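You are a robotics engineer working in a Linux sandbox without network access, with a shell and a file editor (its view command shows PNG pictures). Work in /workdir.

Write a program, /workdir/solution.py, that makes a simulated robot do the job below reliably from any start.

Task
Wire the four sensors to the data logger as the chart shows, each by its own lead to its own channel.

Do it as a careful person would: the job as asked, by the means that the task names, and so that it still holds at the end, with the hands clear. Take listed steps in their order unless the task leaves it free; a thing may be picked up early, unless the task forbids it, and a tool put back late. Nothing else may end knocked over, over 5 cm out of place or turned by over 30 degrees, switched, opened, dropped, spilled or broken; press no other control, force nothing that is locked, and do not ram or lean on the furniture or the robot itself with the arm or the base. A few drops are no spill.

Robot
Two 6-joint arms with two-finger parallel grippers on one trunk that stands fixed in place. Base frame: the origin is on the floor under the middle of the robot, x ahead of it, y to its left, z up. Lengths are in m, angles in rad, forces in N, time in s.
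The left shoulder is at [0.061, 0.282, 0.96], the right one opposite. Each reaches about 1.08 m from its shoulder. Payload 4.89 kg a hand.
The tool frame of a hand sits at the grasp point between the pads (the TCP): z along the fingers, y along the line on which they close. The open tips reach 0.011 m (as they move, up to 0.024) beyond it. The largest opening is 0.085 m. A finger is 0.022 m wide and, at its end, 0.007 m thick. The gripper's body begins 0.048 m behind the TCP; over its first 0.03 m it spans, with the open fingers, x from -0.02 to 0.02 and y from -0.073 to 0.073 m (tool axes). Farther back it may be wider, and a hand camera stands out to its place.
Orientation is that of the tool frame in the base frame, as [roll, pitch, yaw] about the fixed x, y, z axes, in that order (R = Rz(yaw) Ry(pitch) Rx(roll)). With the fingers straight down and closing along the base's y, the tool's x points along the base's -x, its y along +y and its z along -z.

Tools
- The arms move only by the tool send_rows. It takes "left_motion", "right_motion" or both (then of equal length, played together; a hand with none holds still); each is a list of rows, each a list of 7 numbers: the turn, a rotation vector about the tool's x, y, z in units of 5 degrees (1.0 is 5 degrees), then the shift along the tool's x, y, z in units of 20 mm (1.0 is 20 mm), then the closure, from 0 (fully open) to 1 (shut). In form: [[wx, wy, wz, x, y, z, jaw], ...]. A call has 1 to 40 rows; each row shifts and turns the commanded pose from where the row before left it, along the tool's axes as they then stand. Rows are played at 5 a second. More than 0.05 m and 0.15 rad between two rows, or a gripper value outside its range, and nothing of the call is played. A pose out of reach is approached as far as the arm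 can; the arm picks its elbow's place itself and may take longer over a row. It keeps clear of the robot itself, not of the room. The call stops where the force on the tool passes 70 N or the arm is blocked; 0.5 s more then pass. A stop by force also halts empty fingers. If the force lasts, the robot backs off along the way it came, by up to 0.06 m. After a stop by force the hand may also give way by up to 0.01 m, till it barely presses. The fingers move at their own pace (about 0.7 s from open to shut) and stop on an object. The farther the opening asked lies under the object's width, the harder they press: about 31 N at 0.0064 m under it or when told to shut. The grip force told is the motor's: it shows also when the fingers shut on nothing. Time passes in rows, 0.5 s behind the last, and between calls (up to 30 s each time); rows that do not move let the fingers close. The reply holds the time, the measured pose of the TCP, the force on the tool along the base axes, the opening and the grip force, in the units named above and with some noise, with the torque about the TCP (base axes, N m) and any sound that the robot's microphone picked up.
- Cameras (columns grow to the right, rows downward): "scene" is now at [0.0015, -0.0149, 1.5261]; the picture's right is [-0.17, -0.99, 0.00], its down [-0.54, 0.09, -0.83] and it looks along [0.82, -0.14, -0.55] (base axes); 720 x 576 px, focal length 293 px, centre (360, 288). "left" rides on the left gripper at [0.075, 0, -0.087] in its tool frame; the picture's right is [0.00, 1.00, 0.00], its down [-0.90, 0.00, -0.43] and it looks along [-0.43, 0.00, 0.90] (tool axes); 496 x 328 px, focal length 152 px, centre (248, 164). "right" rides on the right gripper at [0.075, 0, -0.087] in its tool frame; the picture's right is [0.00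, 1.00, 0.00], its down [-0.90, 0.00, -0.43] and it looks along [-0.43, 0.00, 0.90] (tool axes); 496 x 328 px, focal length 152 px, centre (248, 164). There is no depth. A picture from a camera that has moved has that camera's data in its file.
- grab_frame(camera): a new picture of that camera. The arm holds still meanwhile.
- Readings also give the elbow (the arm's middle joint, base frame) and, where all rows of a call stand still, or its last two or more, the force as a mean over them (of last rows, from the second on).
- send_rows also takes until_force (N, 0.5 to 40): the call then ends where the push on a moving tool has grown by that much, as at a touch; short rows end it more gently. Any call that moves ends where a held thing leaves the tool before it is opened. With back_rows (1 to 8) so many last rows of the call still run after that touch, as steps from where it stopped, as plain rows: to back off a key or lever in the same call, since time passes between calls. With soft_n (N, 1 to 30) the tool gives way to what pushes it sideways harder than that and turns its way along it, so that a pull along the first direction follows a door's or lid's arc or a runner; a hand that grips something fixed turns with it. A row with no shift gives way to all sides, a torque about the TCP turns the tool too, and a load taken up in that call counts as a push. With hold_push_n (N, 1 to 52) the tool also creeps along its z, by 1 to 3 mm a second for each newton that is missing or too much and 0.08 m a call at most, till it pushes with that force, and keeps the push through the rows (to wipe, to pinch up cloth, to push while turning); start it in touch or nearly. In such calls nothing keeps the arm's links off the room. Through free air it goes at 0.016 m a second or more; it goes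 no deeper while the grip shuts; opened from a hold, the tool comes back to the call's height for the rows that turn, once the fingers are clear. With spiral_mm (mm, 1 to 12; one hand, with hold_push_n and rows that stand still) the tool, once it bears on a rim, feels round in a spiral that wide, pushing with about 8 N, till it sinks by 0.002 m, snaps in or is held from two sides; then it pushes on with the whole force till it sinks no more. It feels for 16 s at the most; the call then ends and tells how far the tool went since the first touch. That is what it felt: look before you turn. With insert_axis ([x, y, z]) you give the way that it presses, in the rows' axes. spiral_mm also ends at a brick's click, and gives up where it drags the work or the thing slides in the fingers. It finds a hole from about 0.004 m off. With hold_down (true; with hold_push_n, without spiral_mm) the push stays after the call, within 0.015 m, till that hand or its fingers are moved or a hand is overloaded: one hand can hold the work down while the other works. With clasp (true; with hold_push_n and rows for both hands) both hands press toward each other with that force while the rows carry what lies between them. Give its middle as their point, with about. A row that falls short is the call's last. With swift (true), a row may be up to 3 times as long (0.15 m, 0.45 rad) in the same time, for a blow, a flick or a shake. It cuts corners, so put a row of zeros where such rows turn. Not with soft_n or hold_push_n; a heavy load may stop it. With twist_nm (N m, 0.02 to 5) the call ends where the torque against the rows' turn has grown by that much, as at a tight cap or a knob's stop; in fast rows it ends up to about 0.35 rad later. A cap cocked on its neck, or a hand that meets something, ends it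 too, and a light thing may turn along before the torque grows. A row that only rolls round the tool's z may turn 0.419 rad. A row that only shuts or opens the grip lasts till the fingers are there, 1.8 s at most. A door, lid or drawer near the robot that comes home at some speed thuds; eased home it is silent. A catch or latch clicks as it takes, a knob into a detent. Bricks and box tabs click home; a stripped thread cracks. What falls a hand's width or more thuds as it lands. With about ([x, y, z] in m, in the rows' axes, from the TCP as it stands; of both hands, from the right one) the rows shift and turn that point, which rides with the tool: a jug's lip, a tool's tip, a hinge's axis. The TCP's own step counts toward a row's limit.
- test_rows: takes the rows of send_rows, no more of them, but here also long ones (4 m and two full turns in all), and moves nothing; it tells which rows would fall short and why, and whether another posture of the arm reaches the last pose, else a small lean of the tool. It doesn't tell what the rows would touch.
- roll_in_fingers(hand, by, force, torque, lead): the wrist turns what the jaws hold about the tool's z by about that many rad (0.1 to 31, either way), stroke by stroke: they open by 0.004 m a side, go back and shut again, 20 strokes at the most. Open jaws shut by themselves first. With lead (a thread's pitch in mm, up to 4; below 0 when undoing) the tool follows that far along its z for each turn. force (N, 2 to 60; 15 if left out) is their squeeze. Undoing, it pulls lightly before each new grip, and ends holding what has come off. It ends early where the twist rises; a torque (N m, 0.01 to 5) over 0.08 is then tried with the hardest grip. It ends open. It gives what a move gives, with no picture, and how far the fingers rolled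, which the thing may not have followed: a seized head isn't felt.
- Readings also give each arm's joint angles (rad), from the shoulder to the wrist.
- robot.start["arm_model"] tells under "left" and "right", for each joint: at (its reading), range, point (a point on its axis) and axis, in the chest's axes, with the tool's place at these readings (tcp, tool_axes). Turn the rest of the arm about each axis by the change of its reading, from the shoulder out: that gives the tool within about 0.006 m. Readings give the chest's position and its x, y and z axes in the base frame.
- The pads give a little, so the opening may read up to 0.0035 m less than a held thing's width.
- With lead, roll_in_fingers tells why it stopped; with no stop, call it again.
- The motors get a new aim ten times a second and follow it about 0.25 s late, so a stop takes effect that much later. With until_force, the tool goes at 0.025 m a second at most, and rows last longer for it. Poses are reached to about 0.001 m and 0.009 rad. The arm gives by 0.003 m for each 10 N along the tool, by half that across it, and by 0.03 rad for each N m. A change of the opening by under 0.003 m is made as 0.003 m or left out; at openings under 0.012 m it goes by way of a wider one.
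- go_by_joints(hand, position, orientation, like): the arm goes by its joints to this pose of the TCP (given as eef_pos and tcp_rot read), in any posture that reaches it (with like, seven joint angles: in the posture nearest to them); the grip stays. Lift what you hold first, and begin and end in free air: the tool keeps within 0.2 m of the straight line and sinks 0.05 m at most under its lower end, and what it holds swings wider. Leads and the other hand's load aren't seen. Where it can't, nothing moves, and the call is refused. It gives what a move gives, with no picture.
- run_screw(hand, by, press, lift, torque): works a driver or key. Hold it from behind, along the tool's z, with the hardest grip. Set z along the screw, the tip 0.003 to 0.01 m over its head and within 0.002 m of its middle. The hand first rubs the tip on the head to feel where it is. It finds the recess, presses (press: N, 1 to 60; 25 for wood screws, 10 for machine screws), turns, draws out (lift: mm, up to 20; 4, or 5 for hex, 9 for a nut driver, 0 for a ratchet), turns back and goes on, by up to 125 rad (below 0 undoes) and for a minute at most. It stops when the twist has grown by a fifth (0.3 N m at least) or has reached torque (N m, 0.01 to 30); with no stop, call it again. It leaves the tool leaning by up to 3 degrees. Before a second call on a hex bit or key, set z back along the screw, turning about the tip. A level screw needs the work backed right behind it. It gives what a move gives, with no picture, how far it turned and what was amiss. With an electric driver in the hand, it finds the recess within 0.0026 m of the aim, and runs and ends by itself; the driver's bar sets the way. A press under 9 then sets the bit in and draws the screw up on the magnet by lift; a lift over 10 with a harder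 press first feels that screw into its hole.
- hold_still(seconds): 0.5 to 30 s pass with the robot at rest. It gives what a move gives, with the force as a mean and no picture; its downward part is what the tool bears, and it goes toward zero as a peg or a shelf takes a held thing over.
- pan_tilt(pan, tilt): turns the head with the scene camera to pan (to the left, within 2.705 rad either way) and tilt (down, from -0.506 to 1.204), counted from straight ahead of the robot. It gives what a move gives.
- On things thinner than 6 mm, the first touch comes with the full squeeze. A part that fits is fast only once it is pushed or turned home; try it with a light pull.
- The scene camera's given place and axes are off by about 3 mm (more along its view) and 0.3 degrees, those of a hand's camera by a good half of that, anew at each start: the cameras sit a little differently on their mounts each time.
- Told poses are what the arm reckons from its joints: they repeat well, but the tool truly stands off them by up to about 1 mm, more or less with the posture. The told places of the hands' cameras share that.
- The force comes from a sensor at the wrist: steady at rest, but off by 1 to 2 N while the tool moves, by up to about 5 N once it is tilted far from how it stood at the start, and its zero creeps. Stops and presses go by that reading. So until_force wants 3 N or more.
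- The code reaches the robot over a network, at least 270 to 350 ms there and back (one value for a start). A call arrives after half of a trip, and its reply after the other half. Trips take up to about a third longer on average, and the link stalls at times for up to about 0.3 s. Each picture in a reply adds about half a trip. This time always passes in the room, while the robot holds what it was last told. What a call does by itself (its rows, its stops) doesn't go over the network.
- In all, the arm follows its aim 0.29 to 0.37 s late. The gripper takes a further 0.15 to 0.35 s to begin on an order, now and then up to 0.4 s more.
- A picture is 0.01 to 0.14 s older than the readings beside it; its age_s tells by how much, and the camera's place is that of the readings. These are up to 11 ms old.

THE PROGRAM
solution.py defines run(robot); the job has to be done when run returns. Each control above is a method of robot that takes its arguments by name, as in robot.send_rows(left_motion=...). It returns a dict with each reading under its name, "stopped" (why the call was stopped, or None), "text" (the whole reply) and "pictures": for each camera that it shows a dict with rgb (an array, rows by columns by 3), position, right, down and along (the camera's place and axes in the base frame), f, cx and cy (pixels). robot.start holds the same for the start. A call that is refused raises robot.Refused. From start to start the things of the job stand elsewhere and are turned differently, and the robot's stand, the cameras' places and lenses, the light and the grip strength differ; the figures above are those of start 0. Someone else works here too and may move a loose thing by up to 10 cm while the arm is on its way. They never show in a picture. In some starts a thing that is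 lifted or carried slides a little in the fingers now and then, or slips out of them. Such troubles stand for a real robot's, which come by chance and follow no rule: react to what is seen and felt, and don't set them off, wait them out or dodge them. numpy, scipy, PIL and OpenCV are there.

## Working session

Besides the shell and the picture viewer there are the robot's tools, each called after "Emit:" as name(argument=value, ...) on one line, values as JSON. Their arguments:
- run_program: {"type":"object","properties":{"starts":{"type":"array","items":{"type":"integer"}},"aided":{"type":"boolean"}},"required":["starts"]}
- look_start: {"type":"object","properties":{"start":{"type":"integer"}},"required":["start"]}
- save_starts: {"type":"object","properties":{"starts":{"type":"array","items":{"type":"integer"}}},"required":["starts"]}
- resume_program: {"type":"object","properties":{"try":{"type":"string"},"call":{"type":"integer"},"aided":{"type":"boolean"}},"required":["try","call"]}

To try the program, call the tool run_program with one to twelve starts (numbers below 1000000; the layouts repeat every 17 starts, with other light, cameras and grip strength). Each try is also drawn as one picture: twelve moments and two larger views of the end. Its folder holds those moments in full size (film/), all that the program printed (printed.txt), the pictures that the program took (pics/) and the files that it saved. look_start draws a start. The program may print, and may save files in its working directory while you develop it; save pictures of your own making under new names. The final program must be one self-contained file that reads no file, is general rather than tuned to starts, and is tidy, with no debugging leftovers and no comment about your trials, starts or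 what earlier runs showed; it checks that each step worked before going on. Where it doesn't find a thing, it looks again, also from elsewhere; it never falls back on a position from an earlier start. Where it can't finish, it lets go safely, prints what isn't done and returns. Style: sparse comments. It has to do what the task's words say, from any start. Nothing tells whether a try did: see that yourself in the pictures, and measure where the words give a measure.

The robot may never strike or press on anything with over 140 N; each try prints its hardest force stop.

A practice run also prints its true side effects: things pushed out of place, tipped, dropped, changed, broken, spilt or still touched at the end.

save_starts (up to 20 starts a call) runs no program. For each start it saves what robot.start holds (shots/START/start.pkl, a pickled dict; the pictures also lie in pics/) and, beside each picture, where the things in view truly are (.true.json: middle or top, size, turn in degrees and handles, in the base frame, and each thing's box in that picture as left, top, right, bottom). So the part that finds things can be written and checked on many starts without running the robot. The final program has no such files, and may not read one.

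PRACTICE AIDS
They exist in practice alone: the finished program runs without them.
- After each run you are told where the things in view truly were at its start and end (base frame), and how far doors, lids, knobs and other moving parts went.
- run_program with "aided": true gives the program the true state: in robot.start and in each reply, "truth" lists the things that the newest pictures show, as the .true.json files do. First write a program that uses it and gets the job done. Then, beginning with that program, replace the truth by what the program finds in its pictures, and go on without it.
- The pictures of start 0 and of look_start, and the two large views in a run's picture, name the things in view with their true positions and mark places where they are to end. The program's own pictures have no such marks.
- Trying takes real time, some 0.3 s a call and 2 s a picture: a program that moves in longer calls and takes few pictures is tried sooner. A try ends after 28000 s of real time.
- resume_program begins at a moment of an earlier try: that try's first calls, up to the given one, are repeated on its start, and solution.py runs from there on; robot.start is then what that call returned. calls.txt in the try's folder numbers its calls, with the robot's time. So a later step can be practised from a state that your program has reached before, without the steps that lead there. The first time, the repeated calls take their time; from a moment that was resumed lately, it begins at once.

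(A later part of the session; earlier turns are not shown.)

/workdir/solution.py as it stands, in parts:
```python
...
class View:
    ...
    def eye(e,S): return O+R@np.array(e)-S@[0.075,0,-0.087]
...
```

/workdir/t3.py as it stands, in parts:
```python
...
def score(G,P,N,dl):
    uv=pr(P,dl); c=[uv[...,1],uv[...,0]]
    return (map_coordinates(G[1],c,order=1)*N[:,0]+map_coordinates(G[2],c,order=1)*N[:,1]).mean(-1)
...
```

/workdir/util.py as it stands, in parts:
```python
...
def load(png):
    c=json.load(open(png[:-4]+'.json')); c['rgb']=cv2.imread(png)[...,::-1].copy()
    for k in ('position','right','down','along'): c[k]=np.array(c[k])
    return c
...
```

View /workdir/v/a.png

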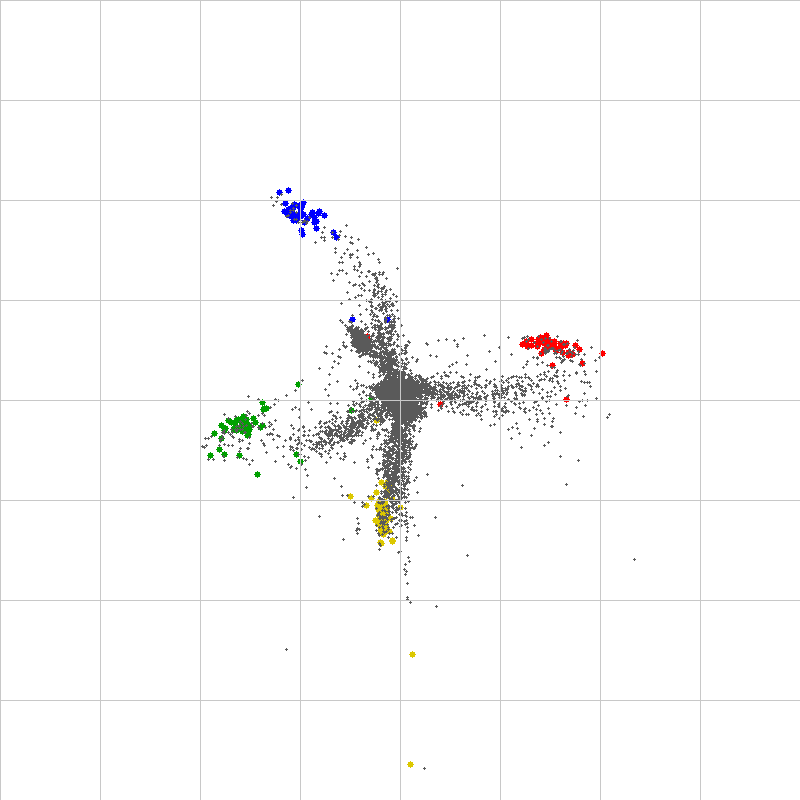

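```bash
cd /workdir; mkdir -p src; cat > src/a_head.py <<'EOF'
"""Wire the four sensors to the data logger as the channel chart shows."""
from dataclasses import dataclass
from itertools import permutations

import cv2
import numpy as np
from scipy.ndimage import map_coordinates
from scipy.optimize import least_squares, minimize
from scipy.spatial.transform import Rotation
from scipy.special import expit

HANDS = ("left", "right")
UP = np.array([0.0, 0.0, 1.0])
BENCH = 0.74

# The hand camera in the tool frame: its place, then its right, down and along.
EYE = np.array([0.075, 0.0, -0.087])
LENS = np.array([[0.0, 1.0, 0.0], [-0.9023, 0.0, -0.431], [-0.431, 0.0, 0.9023]])

# A plug along its axis, measured from its middle: from, to, radius at either end.
PLUG_PARTS = {
    "cord": (-0.030, -0.024, 0.0023, 0.0023),
    "boot": (-0.024, -0.014, 0.0028, 0.0042),
    "sleeve": (-0.014, 0.0035, 0.0069, 0.0069),
    "nut": (0.0035, 0.014, 0.0065, 0.0065),
}
PLUG_RADIUS, PIN_TIP, SEATED = 0.007, 0.0235, 0.0145
SOCKET_HEIGHT = 0.048

# Log chroma (red/green, blue/green) against the bench top, and where a tint begins to count.
HUES = {
    "red": ((0.75, 0.25), 0.3),
    "green": ((-0.8, -0.13), 0.3),
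    "blue": ((-0.5, 0.93), 0.42),
    "yellow": ((-0.08, -0.58), 0.3),
}


def heading(yaw, rise=0.0):
    return np.array([np.cos(yaw) * np.cos(rise), np.sin(yaw) * np.cos(rise), np.sin(rise)])


def turn(axis, angle):
    return Rotation.from_euler(axis, angle).as_matrix()


def wrap(angle):
    return (angle + np.pi) % (2 * np.pi) - np.pi


def tool(yaw=0.0, pitch=0.0, roll=0.0):
    """Fingers down with the camera trailing; pitch swings the tips ahead, roll to the left."""
    return turn("z", yaw) @ turn("x", roll) @ turn("y", -pitch) @ np.diag([-1.0, 1.0, -1.0])


def corners(xs, ys, zs):
    return np.array([(x, y, z) for x in xs for y in ys for z in zs])


def climb(score, start, step):
    """The local maximum of score near start, and its height."""
    simplex = np.vstack([start, start + step * np.eye(len(start))])
    best = minimize(lambda p: -score(p), start, method="Nelder-Mead",
                    options={"initial_simplex": simplex, "xatol": step / 30, "fatol": 1e-2})
    return best.x, -best.fun


def pick(image, uv):
    return map_coordinates(image, [uv[..., 1], uv[..., 0]], order=1, mode="nearest")


EOF
cat > src/b_view.py <<'EOF'
# ---------------------------------------------------------------- pictures

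class View:
    """A hand camera's picture; offset is the camera's mounting error in the tool frame."""

    def __init__(self, picture, offset=np.zeros(3), wood=None):
        self.rgb = np.asarray(picture["rgb"], np.float32)
        self.axes = np.array([picture["right"], picture["down"], picture["along"]], float)
        self.R = self.axes.T @ LENS
        self.tcp = np.array(picture["position"], float) - self.R @ EYE
        self.eye = self.tcp + self.R @ (EYE + offset)
        self.f = float(picture["f"])
        self.centre = np.array([picture["cx"], picture["cy"]]) - 0.5
        self.wood = wood
        self._tints = None

    def project(self, points):
        q = (np.asarray(points, float) - self.eye) @ self.axes.T
        return self.centre + self.f * q[..., :2] / np.maximum(q[..., 2:], 1e-3)

    def ray(self, uv):
        uv = (np.asarray(uv, float) - self.centre) / self.f
        d = np.concatenate([uv, np.ones(uv.shape[:-1] + (1,))], -1) @ self.axes
        return d / np.linalg.norm(d, axis=-1, keepdims=True)

    def at_height(self, uv, z):
        d = self.ray(uv)
        return self.eye + d * ((z - self.eye[2]) / d[..., 2])[..., None]

    def sample(self, image, points):
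        uv = self.project(points).astype(np.float32)
        return cv2.remap(image, uv[..., 0], uv[..., 1], cv2.INTER_LINEAR)

    def outline(self, points):
        mask = np.zeros(self.rgb.shape[:2], np.uint8)
        hull = cv2.convexHull(np.int32(np.clip(self.project(points), -2000, 2000) * 16))
        return cv2.fillConvexPoly(mask, hull, 1, cv2.LINE_8, 4)

    def clear(self):
        """The part of the picture that the open gripper leaves free."""
        mask = np.ones(self.rgb.shape[:2], np.uint8)
        half = np.array([(0, 254), (46, 254), (46, 200), (51, 181), (74, 181), (102, 218),
                         (132, 226), (250, 326), (250, 330), (0, 330)])
        for side in (1, -1):
            cv2.fillPoly(mask, [np.int32(half * [side, 1] + [self.centre[0] + 0.5, 0])], 0)
        return mask

    def wood_colour(self):
        r, g, b = self.rgb.transpose(2, 0, 1)
        woody = (r > 1.05 * g) & (g > 1.12 * b) & (r < 1.8 * g) & (g < 2.2 * b) & (r > 70)
        woody &= self.clear() > 0
        return np.median(self.rgb[woody], axis=0) if woody.sum() > 2000 else None

    @property
    def tints(self):
        """Per pixel, how far it shows each lead's colour, or black."""
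        if self._tints is None:
            smooth = cv2.GaussianBlur(self.rgb, (0, 0), 0.6)
            log = np.log(smooth / self.wood + 0.05)
            a, b = log[..., 0] - log[..., 1], log[..., 2] - log[..., 1]
            value = smooth.max(axis=2) / self.wood.max()
            lit = np.clip((value - 0.17) / 0.1, 0, 1)
            tints = {}
            for colour, ((ca, cb), begin) in HUES.items():
                size = np.hypot(ca, cb)
                along, off = (a * ca + b * cb) / size, np.abs(a * cb - b * ca) / size
                tints[colour] = np.float32(np.clip((along / size - begin) / 0.4, 0, 1) * lit
                                           * np.clip((0.12 + 0.45 * along - off) / 0.12, 0, 1))
            tints["any"] = np.max(list(tints.values()), axis=0)
            tints["black"] = np.float32(np.clip((0.6 - value) / 0.35, 0, 1) * (1 - tints["any"]))
            self._tints = tints
        return self._tints


def camera_offset(views):
    """The camera's mounting error, from where the edges of the open pads appear."""
    view = views[0]
    grey = cv2.GaussianBlur(np.mean([v.rgb.mean(axis=2) for v in views], axis=0), (0, 0), 0.8)
    down, right = np.gradient(grey)

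    def project(points, offset):
        q = (points - EYE - offset[..., None, :]) @ LENS.T
        return view.centre + view.f * q[..., :2] / q[..., 2:]

    edges = (((0.011, 0.048, 0.0094), (0.011, 0.0435, 0.0094), 8),
             ((0.009, 0.0425, 0.0094), (-0.009, 0.0425, 0.0094), 12),
             ((-0.011, 0.0425, 0.006), (-0.011, 0.0425, -0.021), 14))
    points, normals = [], []
    for a, b, count in edges:
        for side in (1, -1):
            line = np.linspace(a, b, count) * [1, side, 1]
            du, dv = np.diff(project(line[[0, -1]], np.zeros(3)), axis=0)[0]
            points += list(line)
            normals += [side * np.array([-dv, du]) / np.hypot(du, dv)] * count
    points, normals = np.array(points), np.array(normals)

    def contrast(offset):
        uv = project(points, offset)
        return (pick(right, uv) * normals[:, 0] + pick(down, uv) * normals[:, 1]).mean(axis=-1)

    steps = np.linspace(-0.008, 0.008, 17)
    grid = corners(steps, steps, steps)
    return climb(contrast, grid[contrast(grid).argmax()], 0.0005)[0]


EOF
cat > src/c_rig.py <<'EOF'
# ---------------------------------------------------------------- logger and sensors

def find_logger(views):
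    """The foot of the middle of the logger's face and the way into it, or None."""
    masks, seeds = [], []
    for view in views:
        r, g, b = cv2.GaussianBlur(view.rgb, (0, 0), 0.8).transpose(2, 0, 1)
        red = np.uint8((r > 1.7 * g + 8) & (r > 1.7 * b + 8) & (g - b < 0.17 * r))
        solid = cv2.morphologyEx(red, cv2.MORPH_OPEN, np.ones((5, 5), np.uint8))
        red &= cv2.dilate(solid, np.ones((9, 9), np.uint8))
        red = cv2.morphologyEx(red, cv2.MORPH_CLOSE, np.ones((9, 9), np.uint8)) & view.clear()
        masks.append((view, red, view.clear()))
        _, _, stats, middles = cv2.connectedComponentsWithStats(red)
        for area, middle in zip(stats[1:, cv2.CC_STAT_AREA], middles[1:]):
            if area > 200 and view.ray(middle)[2] < -0.15:
                seeds.append(view.at_height(middle, BENCH + 0.055))
    box = corners((0.001, 0.067), (-0.1, 0.1), (0.005, 0.081))

    def overlap(p):
        points = box @ turn("z", 5 * p[2]).T + [p[0], p[1], BENCH]
        both, either = 0, 1
        for view, red, clear in masks:
            shape = view.outline(points)
            near = cv2.dilate(shape, np.ones((15, 15), np.uint8))
            both += np.count_nonzero(shape & red)
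            either += np.count_nonzero(shape & clear | near & red)
        return both / either

    fits = [climb(overlap, np.array([x - 0.02, y, 0.0]), 0.02)
            for x, y, _ in seeds if 0.4 < x < 1.1 and abs(y) < 0.8]
    if not fits:
        return None
    (x, y, yaw), quality = max(fits, key=lambda fit: fit[1])
    return (np.array([x, y, BENCH]), 5 * yaw) if quality > 0.6 else None


def find_sockets(views, foot, yaw, span, count, radius):
    """Left to right, the count roundest spots of the upright plane through foot, or None."""
    ahead, left = heading(yaw), heading(yaw + np.pi / 2)
    images = [np.sqrt(cv2.GaussianBlur(v.rgb, (0, 0), 0.6)) for v in views]
    reach = int(radius * 1000)
    distance = np.hypot(*np.mgrid[-reach - 1:reach + 2, -reach - 1:reach + 2])
    rings = [np.float32(np.clip(1 - abs(distance - r), 0, 1)) for r in range(1, reach + 1)]
    rings = [ring / ring.sum() for ring in rings]

    def round_map(image):
        means = np.array([cv2.filter2D(image, -1, ring) for ring in rings])
        total = cv2.filter2D(image * image, -1, sum(rings) / reach) - means.mean(axis=0) ** 2
        return means.var(axis=0).sum(axis=-1) / (total.sum(axis=-1) + 0.05)

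    angles = np.linspace(0, 2 * np.pi, 32, endpoint=False)[:, None]
    disc = np.linspace(0.001, radius, 14)[:, None, None] * (np.cos(angles) * left + np.sin(angles) * UP)

    def roundness(point):
        shares = []
        for view, image in zip(views, images):
            uv = view.project(point + disc)
            colours = np.array([pick(image[..., k], uv) for k in range(3)])
            shares.append(colours.mean(axis=2).var(axis=1).sum() / (colours.var(axis=(1, 2)).sum() + 0.05))
        return np.mean(shares)

    xs, ys = np.arange(-0.026, 0.0261, 0.002), np.arange(*span, 0.001)
    zs = SOCKET_HEIGHT + np.arange(-0.02, 0.0201, 0.001)
    wall = foot + ys[:, None] * left + zs[:, None, None] * UP
    scores = np.array([np.mean([round_map(v.sample(image, wall + x * ahead))
                                for v, image in zip(views, images)], axis=0) for x in xs])
    scores[:, :12] = scores[:, -12:] = 0
    spots = []
    for _ in range(3 * count):
        i, j, k = np.unravel_index(scores.argmax(), scores.shape)
        scores[:, :, abs(ys - ys[k]) < 0.006] = 0
        spots.append(climb(roundness, wall[j, k] + xs[i] * ahead, 0.001))
    sockets = []
    for point, quality in sorted(spots, key=lambda spot: -spot[1]):
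        if quality > 0.55 and len(sockets) < count and all(abs((point - s) @ left) > 0.025 for s in sockets):
            sockets.append(point)
    if len(sockets) < count:
        return None
    sockets = np.array(sorted(sockets, key=lambda s: -s @ left))
    row = np.linspace(sockets[0], sockets[-1], count)
    return sockets if np.abs(sockets - row).max() < 0.004 else None


class Rig:
    """The logger and the sensors: their sockets, and the room that they take."""

    def __init__(self, channels, sensors):
        self.sockets = {"left": channels, "right": sensors}
        self.yaw = {hand: np.arctan2(*(row[0] - row[-1])[1::-1]) - np.pi / 2
                    for hand, row in self.sockets.items()}
        self.floor = {hand: row[:, 2].mean() - SOCKET_HEIGHT for hand, row in self.sockets.items()}
        self.middle = (channels[0] + sensors[-1]) / 2
        self.ahead = heading(np.mean(list(self.yaw.values())))
        self.left = np.cross(UP, self.ahead)
        # Each block: a socket, its yaw, the extent about that socket and the colours that it shows.
        logger = channels[2], self.yaw["left"]
        self.blocks = [(*logger, (-0.002, 0.07), 0.101, (-0.043, 0.035), ("red",)),
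                       (*logger, (-0.003, 0.08), 0.113, (-0.048, -0.042), ())]
        for socket in sensors:
            sensor = socket, self.yaw["right"]
            self.blocks += [(*sensor, (-0.003, 0.003), 0.035, (-0.048, -0.012), ()),
                            (*sensor, (-0.004, 0.058), 0.037, (-0.048, -0.042), ()),
                            (*sensor, (-0.001, 0.15), 0.017, (-0.012, 0.014), tuple(HUES)),
                            (*sensor, (0.008, 0.06), 0.014, (0.0, 0.034), ())]

    def add_plug(self, socket, yaw, colour):
        self.blocks.append((socket, yaw, (-0.04, 0.0), 0.008, (-0.008, 0.008), (colour,)))

    def hits(self, points, margin=0.003):
        """Whether any of the points lies in or under a block."""
        for socket, yaw, (near, far), half, (_, top), _ in self.blocks:
            x, y, z = ((points - socket) @ turn("z", yaw)).T
            if np.any((x > near - margin) & (x < far + margin) & (abs(y) < half + margin) & (z < top + margin)):
                return True
        return False

    def free_tint(self, view, colour):
        """The view's tint of that colour, without what the rig shows of it."""
        hidden = np.zeros(view.rgb.shape[:2], np.uint8)
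        for socket, yaw, xs, half, zs, colours in self.blocks:
            if colour in colours:
                hidden |= view.outline(socket + corners(xs, (-half, half), zs) @ turn("z", yaw).T)
        return view.tints[colour] * (1 - cv2.dilate(hidden, np.ones((3, 3), np.uint8)))


EOF
cat > src/d_plug.py <<'EOF'
# ---------------------------------------------------------------- plugs

@dataclass
class Plug:
    colour: str
    middle: np.ndarray
    yaw: float
    rise: float = 0.0
    match: float = 0.0

    @property
    def axis(self):
        return heading(self.yaw, self.rise)


class PlugPatch:
    """The pixels round a plug, to compare with how a plug would look there."""

    def __init__(self, view, colour, middle, tint=None, reach=0.036):
        self.view = view
        height, width = view.rgb.shape[:2]
        uv = view.project(middle + corners(*[(-reach, reach)] * 3))
        (u0, v0), (u1, v1) = np.maximum(uv.min(axis=0), 0), np.minimum(uv.max(axis=0), (width, height))
        v, u = np.mgrid[int(v0):max(int(v1), int(v0)), int(u0):max(int(u1), int(u0))].reshape(2, -1)
        rays = view.ray(np.stack([u, v], axis=-1))
        near = np.linalg.norm(np.cross(rays, middle - view.eye), axis=1) < reach
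        self.rays, u, v = rays[near], u[near], v[near]
        self.tint = (view.tints[colour] if tint is None else tint)[v, u]
        self.black = view.tints["black"][v, u]

    def draw(self, middle, axis):
        """Per pixel, the visible share of each part of the plug."""
        w = middle - self.view.eye
        cos = self.rays @ axis
        sin = np.sqrt(np.maximum(1 - cos ** 2, 1e-3))
        aside = abs(self.rays @ np.cross(axis, w)) / sin
        along = (self.rays @ w * cos - w @ axis) / sin ** 2
        soft = 0.45 * (w @ self.view.axes[2]) / self.view.f
        shares, left = {}, 1.0
        for name, (a, b, ra, rb) in list(PLUG_PARTS.items())[::1 if w @ axis > 0 else -1]:
            radius = np.interp(along, (a, b), (ra, rb))
            depth = np.sqrt(np.maximum(radius ** 2 - aside ** 2, 0)) * abs(cos) / sin
            cover = (expit((radius - aside) / soft) * expit((along + depth - a) * sin / soft)
                     * expit((b - along + depth) * sin / soft))
            shares[name] = np.minimum(cover, left)
            left = left - shares[name]
        return shares

    def misfit(self, middle, axis):
        part = self.draw(middle, axis)
        return np.concatenate([self.tint - part["sleeve"] - part["cord"], self.black - part["boot"]])

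    def match(self, middle, axis):
        """1 for a coloured sleeve that stands out, with a black boot behind and a bare nut ahead."""
        part = self.draw(middle, axis)

        def mean(values, name):
            return values @ part[name] / (part[name].sum() + 0.5)

        beside = self.draw(middle + 0.016 * np.cross(UP, axis), axis)["sleeve"]
        beside = beside + self.draw(middle - 0.016 * np.cross(UP, axis), axis)["sleeve"]
        flanks = self.tint @ beside / (beside.sum() + 0.5)
        return (mean(self.tint, "sleeve") - mean(self.tint, "nut") - 0.5 * flanks
                + 0.4 * (mean(self.black, "boot") - mean(self.black, "nut") - 0.5))


def fit_plug(patches, guess, loose=False):
    """The plug that best explains the patches; if loose, its height and slope are sought too."""
    def unpack(p):
        lift, rise = p[3:] if loose else (0.0, 0.0)
        return guess.middle + 0.001 * np.array([p[0], p[1], lift]), guess.yaw + 0.05 * p[2], guess.rise + 0.05 * rise

    def misfit(p):
        middle, yaw, rise = unpack(p)
        return np.concatenate([patch.misfit(middle, heading(yaw, rise)) for patch in patches] + [0.3 * p[3:]])

    best = least_squares(misfit, np.zeros(5 if loose else 3), method="lm", diff_step=None, xtol=1e-3, ftol=1e-5,
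                         max_nfev=120)
    middle, yaw, rise = unpack(best.x)
    match = min(patch.match(middle, heading(yaw, rise)) for patch in patches)
    return Plug(guess.colour, middle, wrap(yaw), rise, match)


def find_plugs(view, colour, rig, floor, around=None, reach=0.6):
    """The plugs of that colour that lie on the bench in this view, the clearest first."""
    around = view.eye if around is None else around
    steps = np.arange(-reach, reach, 0.002)
    grid = np.stack(np.meshgrid(around[0] + steps, around[1] + steps, [floor + PLUG_RADIUS], indexing="ij"), -1)[:, :, 0]
    tint = rig.free_tint(view, colour)
    disc = np.float32(np.hypot(*np.mgrid[-3:4, -3:4]) < 3.1)
    fill = cv2.filter2D(view.sample(tint * view.clear(), grid), -1, disc / disc.sum())
    fill[((grid - rig.middle) @ rig.ahead > 0.16) | (np.linalg.norm(grid - view.eye, axis=-1) > 0.6)] = 0
    plugs = []
    for _ in range(8):
        if fill.max() < 0.6:
            break
        spot = grid[np.unravel_index(fill.argmax(), fill.shape)]
        fill[np.linalg.norm(grid - spot, axis=-1) < 0.02] = 0
        patch = PlugPatch(view, colour, spot, tint)
        yaw = max(np.arange(16) * np.pi / 8, key=lambda a: patch.match(spot + 0.005 * heading(a), heading(a)))
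        plug = fit_plug([patch], Plug(colour, spot + 0.005 * heading(yaw), yaw))
        if plug.match > 0.4 and all(np.linalg.norm(plug.middle - p.middle) > 0.015 for p in plugs):
            plugs.append(plug)
    return sorted(plugs, key=lambda plug: -plug.match)


EOF
cat src/[a-d]_*.py > lib.py; cat > t6.py <<'EOF'
from lib import *
import pickle,time,sys
np.set_printoptions(suppress=True,linewidth=200,precision=1)
def logs(i): return pickle.load(open(f'runs/006_start{i}/log.pkl','rb'))
def setup(i):
    L=logs(i); raw=[View(l[1]) for l in L]
    off={h:camera_offset([v for v,l in zip(raw,L) if l[0]==h]) for h in HANDS}
    wood={h:raw[k].wood_colour() for k,h in enumerate(HANDS)}
    vs=[View(l[1],off[l[0]],wood[l[0]]) for l in L]
    foot,yaw=find_logger(vs[:2])
    ch=find_sockets([vs[k] for k in (2,4,6)],foot,yaw,(-0.13,0.13),5,0.011)
    se=find_sockets([vs[k] for k in (3,5,7)],foot,yaw,(-0.52,-0.14),4,0.008)
    g=np.array([round(foot[0]*20)/20,round(foot[1]*20)/20,0.74])
    print(i,(foot-g)*1e3,round(yaw,3),ch is not None and (ch.mean(0)-g)*1e3,se is not None and (se.mean(0)-g)*1e3,se is not None and np.abs(se-np.linspace(se[0],se[-1],4)).max().round(4))
    return L,vs,Rig(ch,se),off,wood
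if __name__=='__main__':
    S={i:setup(i) for i in range(9)}
    pickle.dump({i:s[2:] for i,s in S.items()},open('setup.pkl','wb'))
EOF
time python3 t6.py
cat > t7.py <<'EOF'
from t6 import *
S=pickle.load(open('setup.pkl','rb')); E={}
for i in range(9):
    rig,off,wood=S[i]; L=logs(i); T={}
    for l in L:
        for t in l[2]: 
            if 'plug' in t['name']: T[tuple(t['centre'])]=t
    for k in (0,1,8,10,11):
        h=L[k][0]; v=View(L[k][1],off[h],wood[h]); t0=time.time(); seen=set()
        for c in HUES:
            for p in find_plugs(v,c,rig,rig.floor[h]):
                key=min((q for q in T if T[q]['name'].startswith(c)),key=lambda q:np.linalg.norm(p.middle-q)); e=p.middle-key
                if np.linalg.norm(e)>0.006 or np.sin(p.yaw)*np.sign(key[1])<0: print('  FALSE',i,k,c,p.middle*1e3,round(p.yaw,2),round(p.match,2),e*1e3)
                else: seen.add(key); E.setdefault(k,[]).append([*(e*1e3*[1,np.sign(key[1]),1]),p.match*100])
        for q,t in T.items():
            uv=v.project(q)
            if q not in seen and 8<uv[0]<488 and 8<uv[1]<320 and v.clear()[int(uv[1]),int(uv[0])] and (q[1]>0)==(h=='left'): print('  MISS',i,k,t['name'],q,uv)
for k,e in E.items(): e=np.array(e); print(k,len(e),e.mean(0),e.std(0),e[:,3].min(),time.time()-t0)
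EOF
python3 t7.py
```

```text
0 [4.  4.6 0. ] 0.021 [-0.2  4.9 47.3] [  -0.9 -327.1   46.8] 0.0001
1 [7.5 0.9 0. ] 0.025 [ 0.2  4.2 48.9] [   1.3 -327.9   47.6] 0.0002
2 [3.9 8.3 0. ] -0.026 [-0.6  6.1 46.7] [  -0.8 -327.4   47.4] 0.0001
3 [5.6 5.2 0. ] 0.003 [ 0.9  5.5 47.2] [   0.5 -328.1   47.8] 0.0003
4 [3.3 3.2 0. ] 0.0 [-1.1  4.  48.1] [  -1.3 -328.4   47.4] 0.0002
5 [5.  4.9 0. ] -0.002 [-0.   4.4 47.2] [   0.2 -328.1   47.1] 0.0002
6 [4.3 4.3 0. ] -0.006 [-0.   4.6 47.8] [  -0.5 -328.1   47.2] 0.0004
7 [1.8 7.3 0. ] -0.002 [-1.5  5.9 47. ] [  -0.8 -328.    46.9] 0.0006
8 [5.9 6.1 0. ] 0.011 [ 1.7  6.4 48.4] [  -0.2 -327.4   47.8] 0.0003
  FALSE 0 8 red [716.2 205.9 746.3] -2.13 0.49 [ -1.8 -12.1  -0.7]
  FALSE 0 8 green [823.8 207.9 746.3] -2.22 0.49 [ -1.2 -12.1  -0.7]
  MISS 0 8 green plug (0.825, 0.22, 0.747) [185.4 161.9]
  MISS 0 8 red plug (0.718, 0.218, 0.747) [170.3 102.9]
  FALSE 0 10 blue [840.9 283.8 746.3] -2.2 0.57 [-4.1 -9.2 -0.7]
  MISS 1 8 blue plug (0.805, 0.156, 0.747) [149.2 152.5]
  MISS 1 8 red plug (0.653, 0.146, 0.747) [105.4  51.7]
  FALSE 2 0 yellow [ 879.8 -185.8  745.7] -2.02 0.46 [-6.2  6.2 -1.3]
  MISS 2 1 yellow plug (0.886, -0.192, 0.747) [269.2 160.9]
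  FALSE 2 8 yellow [ 860.7 -150.3  745.7] 2.64 0.52 [-25.3  41.7  -1.3]
  FALSE 2 10 yellow [ 864.4 -159.4  745.7] 2.78 0.59 [-21.6  32.6  -1.3]
  FALSE 2 10 yellow [ 882.7 -186.8  745.7] -1.86 0.51 [-3.3  5.2 -1.3]
  FALSE 3 0 blue [832.6 215.6 746.2] -0.39 0.45 [ 3.6 -7.4 -0.8]
  MISS 3 0 blue plug (0.829, 0.223, 0.747) [256.4 142.6]
  MISS 3 8 yellow plug (0.77, 0.153, 0.747) [141.6 136.3]
  MISS 3 8 red plug (0.73, 0.187, 0.747) [153.8 113. ]
  MISS 4 11 red plug (0.627, -0.314, 0.747) [280.6  32.4]
  FALSE 5 11 red [ 701.1 -240.6  746.1] 1.86 0.41 [ 1.1 11.4 -0.9]
  MISS 5 11 green plug (0.778, -0.206, 0.747) [336.1 140.4]
  MISS 5 11 red plug (0.7, -0.252, 0.747) [320.9  91.2]
  FALSE 6 8 red [675.2  77.  746.8] -2.28 0.43 [ -1.8 -15.   -0.2]
  FALSE 6 8 yellow [799.7 217.5 746.8] -2.29 0.44 [ -1.3 -15.5  -0.2]
  MISS 6 8 yellow plug (0.801, 0.233, 0.747) [189.5 151.6]
  MISS 6 8 blue plug (0.787, 0.115, 0.747) [122.3 144.5]
  MISS 6 8 red plug (0.677, 0.092, 0.747) [74.1 73.1]
  FALSE 6 10 red [676.   80.6 746.8] -1.98 0.44 [ -1.  -11.4  -0.2]
  MISS 6 10 red plug (0.677, 0.092, 0.747) [154.   71.4]
  MISS 7 1 green plug (0.892, -0.361, 0.747) [206.1 163.3]
  FALSE 7 10 yellow [726.3 380.4 746. ] -2.09 0.4 [ -8.7 -38.6  -1. ]
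  FALSE 7 11 yellow [ 689.4 -209.1  745.9] 0.83 0.46 [ 0.4 11.9 -1.1]
  MISS 7 11 yellow plug (0.689, -0.221, 0.747) [344.7  82.9]
  MISS 8 8 blue plug (0.863, 0.221, 0.747) [190.4 178. ]
0 40 [-0.  -0.9 -0.4 57. ] [1.2 1.6 0.7 8.6] 41.107753884179346 0.7155478000640869
1 45 [ 0.3 -1.  -0.6 58.7] [ 1.1  1.5  0.3 10.1] 40.427289093195746 0.7158069610595703
8 26 [-0.2 -0.5 -0.5 68.6] [1.  1.2 0.7 8.2] 54.00798411545789 0.7159125804901123
10 33 [-0.  -0.2 -0.3 74.2] [1.1 1.4 0.7 8.3] 58.01269234593923 0.716005802154541
11 32 [ 0.1 -1.4 -0.6 70.7] [ 1.   1.1  0.3 10.3] 49.25377295195096 0.7160944938659668
real	0m54.088s
user	0m53.730s
sys	0m0.435s
```

```bash
cd /workdir; cat > t8.py <<'EOF'
from t6 import *
S=pickle.load(open('setup.pkl','rb')); out=[]
for i,k,c,q in [(0,8,'red',(0.718,0.218,0.747)),(0,10,'blue',(0.845,0.293,0.747)),(2,1,'yellow',(0.886,-0.192,0.747)),(2,10,'yellow',(0.87,-0.17,0.747)),(3,0,'blue',(0.829,0.223,0.747)),(7,1,'green',(0.892,-0.361,0.747)),(7,10,'yellow',(0.73,0.40,0.747)),(5,11,'green',(0.778,-0.206,0.747))]:
    rig,off,wood=S[i]; L=logs(i); h=L[k][0]; v=View(L[k][1],off[h],wood[h]); u,w=np.int32(v.project(q))
    cr=lambda im:cv2.resize(cv2.getRectSubPix(np.float32(im),(50,32),(int(u),int(w))),None,fx=5,fy=5,interpolation=cv2.INTER_NEAREST)
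    l=np.log(cv2.GaussianBlur(v.rgb,(0,0),0.6)/v.wood+0.05); a,b=l[...,0]-l[...,1],l[...,2]-l[...,1]
    g=np.clip(1.3-np.hypot(a+0.2,b-0.3)/0.25,0,1)*(1-v.tints['black'])
    out.append(np.hstack([cr(v.rgb)[...,::-1],np.dstack([cr(v.tints['black']),cr(g),cr(v.tints[c])])*255]))
cv2.imwrite('v/a.png',np.vstack([np.hstack(out[k:k+2]) for k in range(0,8,2)]))
EOF
python3 t8.py
```

```text
[ WARN:0@0.287] global loadsave.cpp:1063 imwrite_ Unsupported depth image for selected encoder is fallbacked to CV_8U.
```

View /workdir/v/a.png

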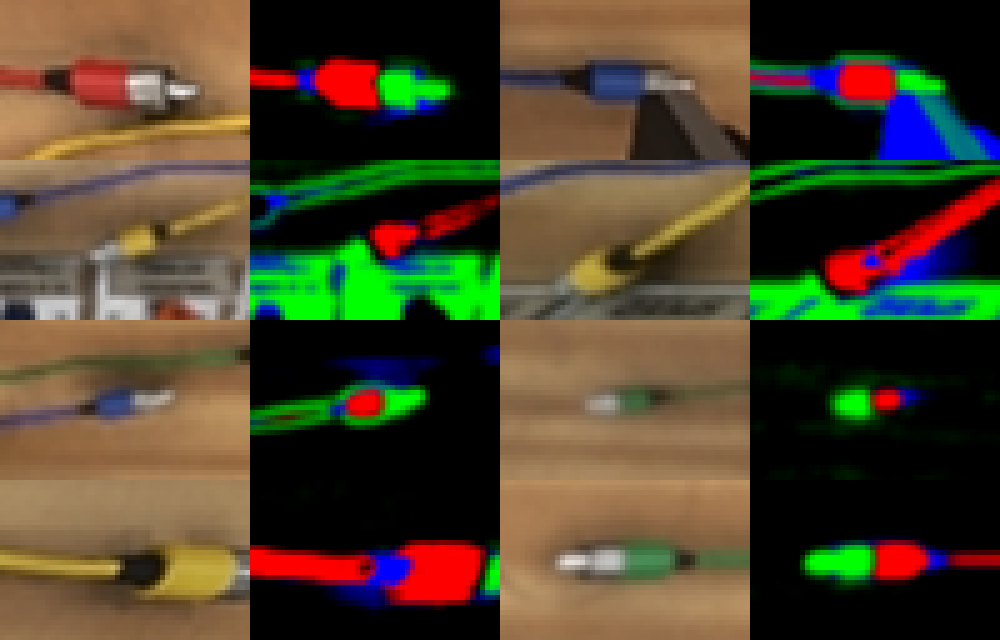

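```bash
cd /workdir; python3 - <<'EOF'
import re
a=open('src/a_head.py').read()
i=a.index('# Log chroma'); j=a.index('def heading')
a=a[:i]+'''# Against the bench top: log chroma (red/green, blue/green), the share of it from which a tint
# counts, and the least brightness.
HUES = {
    "red": ((0.75, 0.25), 0.25, 0.2),
    "green": ((-0.8, -0.13), 0.22, 0.22),
    "blue": ((-0.5, 0.93), 0.38, 0.18),
    "yellow": ((-0.08, -0.58), 0.25, 0.5),
}
GREY = (-0.2, 0.3)
LUMA = np.float32([0.299, 0.587, 0.114])


'''+a[j:]
open('src/a_head.py','w').write(a)
b=open('src/b_view.py').read()
i=b.index('    @property\n    def tints'); j=b.index('def camera_offset')
b=b[:i]+'''    @cached_property
    def tints(self):
        """Per pixel, how far it shows each lead's colour, bare metal or black."""
        log = np.log(cv2.GaussianBlur(self.rgb, (0, 0), 0.9) / self.wood + 0.05)
        a, b = log[..., 0] - log[..., 1], log[..., 2] - log[..., 1]
        light = cv2.GaussianBlur(self.rgb @ LUMA, (0, 0), 0.5) / (self.wood @ LUMA)
        tints = {}
        for colour, ((ca, cb), begin, dimmest) in HUES.items():
            size = np.hypot(ca, cb)
            along, off = (a * ca + b * cb) / size, np.abs(a * cb - b * ca) / size
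            tints[colour] = (ramp(along / size, begin, begin + 0.4) * ramp(light, dimmest, 1.5 * dimmest)
                             * ramp(0.45 * along - off, -0.12, 0.0))
        tints["any"] = np.max(list(tints.values()), axis=0)
        tints["black"] = ramp(light, 0.6, 0.25) * (1 - tints["any"])
        tints["metal"] = ramp(np.hypot(a - GREY[0], b - GREY[1]), 0.32, 0.14) * (1 - tints["black"])
        return tints


'''+b[j:]
b=b.replace("        self._tints = None\n","")
open('src/b_view.py','w').write(b)
a=open('src/a_head.py').read()
a=a.replace("from itertools","from functools import cached_property\nfrom itertools")
a=a.replace("def corners(",'''def ramp(values, zero, one):
    return np.float32(np.clip((values - zero) / (one - zero), 0, 1))


def corners(''')
open('src/a_head.py','w').write(a)
d=open('src/d_plug.py').read()
i=d.index('    def match(self'); j=d.index('def fit_plug')
d=d[:i].rstrip()+'''


def plug_match(view, tint, middles, axes):
    """Near 1 where a coloured sleeve stands out, with a black boot behind it and a bare nut ahead."""
    middles, axes = middles[..., None, :], axes[..., None, :]
    side = np.cross(view.eye - middles, axes)
    side /= np.linalg.norm(side, axis=-1, keepdims=True)
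    near = np.cross(axes, side)

    def mean(image, alongs, asides, radius):
        along, aside = np.array([(a, s) for a in alongs for s in asides]).T[..., None] / 1000
        lift = np.sqrt(np.maximum((radius / 1000) ** 2 - aside ** 2, 0))
        return pick(image, view.project(middles + along * axes + aside * side + lift * near)).mean(axis=-1)

    sleeve = mean(tint, (-10, -7, -4, -1), (-4.5, 0, 4.5), 7) - 0.6 * mean(tint, (-10, -5, 0), (-12, 12), 0)
    nut = mean(view.tints["metal"] - tint, (7, 9.5, 12), (-3, 0, 3), 6.5)
    boot = mean(view.tints["black"] - 0.5 * view.tints["metal"], (-22, -20), (-1, 1), 3)
    cord = mean(tint - view.tints["black"], (-28, -31), (0,), 2)
    return 0.4 * sleeve + 0.3 * nut + 0.22 * boot + 0.08 * cord


'''+d[j:]
d=d.replace("match = min(patch.match(middle, heading(yaw, rise)) for patch in patches)","match = min(plug_match(patch.view, patch.image, middle, heading(yaw, rise)) for patch in patches)")
d=d.replace("""        self.tint = (view.tints[colour] if tint is None else tint)[v, u]
        self.black = view.tints["black"][v, u]""","""        self.image = view.tints[colour] if tint is None else tint
        self.tint, self.black = self.image[v, u], view.tints["black"][v, u]""")
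i=d.index("        patch = PlugPatch(view, colour, spot, tint)"); j=d.index("        if plug.match > 0.4")
d=d[:i]+'''        middles = (spot + nearby)[:, None] + 0.005 * axes
        match = plug_match(view, tint, middles, np.broadcast_to(axes, middles.shape))
        i, j = np.unravel_index(match.argmax(), match.shape)
        if match[i, j] < 0.35:
            continue
        guess = Plug(colour, middles[i, j], yaws[j])
        plug = fit_plug([PlugPatch(view, colour, guess.middle, tint)], guess)
'''+d[j:]
d=d.replace("    plugs = []\n","""    yaws = np.arange(24) * np.pi / 12
    axes = np.array([heading(yaw) for yaw in yaws])
    nearby = corners(*[np.linspace(-0.008, 0.008, 9)] * 2, [0.0])
    plugs = []
""").replace("if fill.max() < 0.6","if fill.max() < 0.45").replace("for _ in range(8)","for _ in range(12)").replace("axis=-1) < 0.02] = 0","axis=-1) < 0.014] = 0")
open('src/d_plug.py','w').write(d)
EOF
cat src/[a-d]_*.py > lib.py; python3 t7.py
```

```text
  FALSE 0 0 yellow [726.2 238.4 746.3] -2.14 0.42 [  4.2 -66.6  -0.7]
  FALSE 0 1 red [721.5 184.6 745.8] -1.33 0.43 [  3.5 -33.4  -1.2]
  FALSE 0 1 red [ 669.9 -383.3  745.8] 1.71 0.42 [-1.1 38.7 -1.2]
  FALSE 0 10 green [828.3 182.4 746.3] -1.6 0.42 [  3.3 -37.6  -0.7]
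  FALSE 0 10 yellow [731.  268.9 746.3] -1.22 0.43 [  9.  -36.1  -0.7]
  FALSE 0 11 red [ 670.6 -383.4  745.8] 1.68 0.4 [-0.4 38.6 -1.2]
  FALSE 1 1 red [660.9 107.6 746.6] -1.26 0.48 [  7.9 -38.4  -0.4]
  FALSE 1 1 red [ 665.9 -458.7  746.6] 1.34 0.47 [ 5.9 37.3 -0.4]
  FALSE 1 11 red [ 665.  -458.2  746.6] 1.4 0.43 [ 5.  37.8 -0.4]
  FALSE 2 10 red [703.  353.1 745.7] -1.81 0.46 [ -5.  -35.9  -1.3]
  FALSE 3 11 blue [ 883.6 -353.8  746.8] 2.84 0.53 [-9.4 55.2 -0.2]
  FALSE 3 11 blue [893.  -87.9 746.8] 1.07 0.51 [  64.  -310.9   -0.2]
  FALSE 4 0 red [653.6 289.5 747.1] -1.4 0.44 [  2.6 -37.5   0.1]
  FALSE 4 1 red [ 626.  -276.9  746.4] 1.5 0.43 [-1.  37.1 -0.6]
  FALSE 4 1 red [ 625.8 -250.5  746.4] -1.1 0.41 [-1.2 63.5 -0.6]
  FALSE 4 10 red [653.3 288.8 747.1] -1.38 0.44 [  2.3 -38.2   0.1]
  FALSE 4 11 red [ 625.  -275.9  746.4] 1.55 0.43 [-2.  38.1 -0.6]
  FALSE 5 10 red [743.4 350.  746.2] -1.35 0.49 [  2.4 -38.   -0.8]
  FALSE 5 10 yellow [ 892.4 -238.2  746.2] 0.96 0.61 [14.4 33.8 -0.8]
  FALSE 5 10 yellow [785.4 306.6 746.2] -1.27 0.42 [  5.4 -37.4  -0.8]
  FALSE 5 11 yellow [885.9 -61.8 746.1] -0.01 0.44 [  7.9 210.2  -0.9]
  FALSE 6 1 red [682.9  56.2 746.2] -1.27 0.48 [  5.9 -35.8  -0.8]
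  FALSE 6 1 red [ 654.7 -511.4  746.2] 1.8 0.45 [-4.3 37.6 -0.8]
  FALSE 6 11 red [ 655.3 -511.2  746.2] 1.82 0.46 [-3.7 37.8 -0.8]
  FALSE 7 0 red [1019.4  -77.2  746. ] 2.85 0.42 [ 159.4 -310.2   -1. ]
  FALSE 7 8 yellow [734.7 382.3 746. ] -1.45 0.4 [ -0.3 -36.7  -1. ]
0 42 [-0.1 -0.3 -0.4 85.8] [1.2 1.6 0.7 8.2] 68.55587005615234 0.495131254196167
1 47 [ 0.3 -0.3 -0.6 87.8] [1.2 1.5 0.3 8.3] 69.35828399658203 0.49541163444519043
8 36 [ 0.1 -0.5 -0.4 89.7] [0.9 1.3 0.7 6.9] 75.07846069335938 0.49552154541015625
10 36 [-0.   0.1 -0.4 93.4] [1.  1.4 0.7 4.8] 83.07933807373047 0.495621919631958
11 36 [ 0.1 -0.9 -0.7 92.4] [1.1 0.9 0.3 5.6] 78.16765594482422 0.4957282543182373
```

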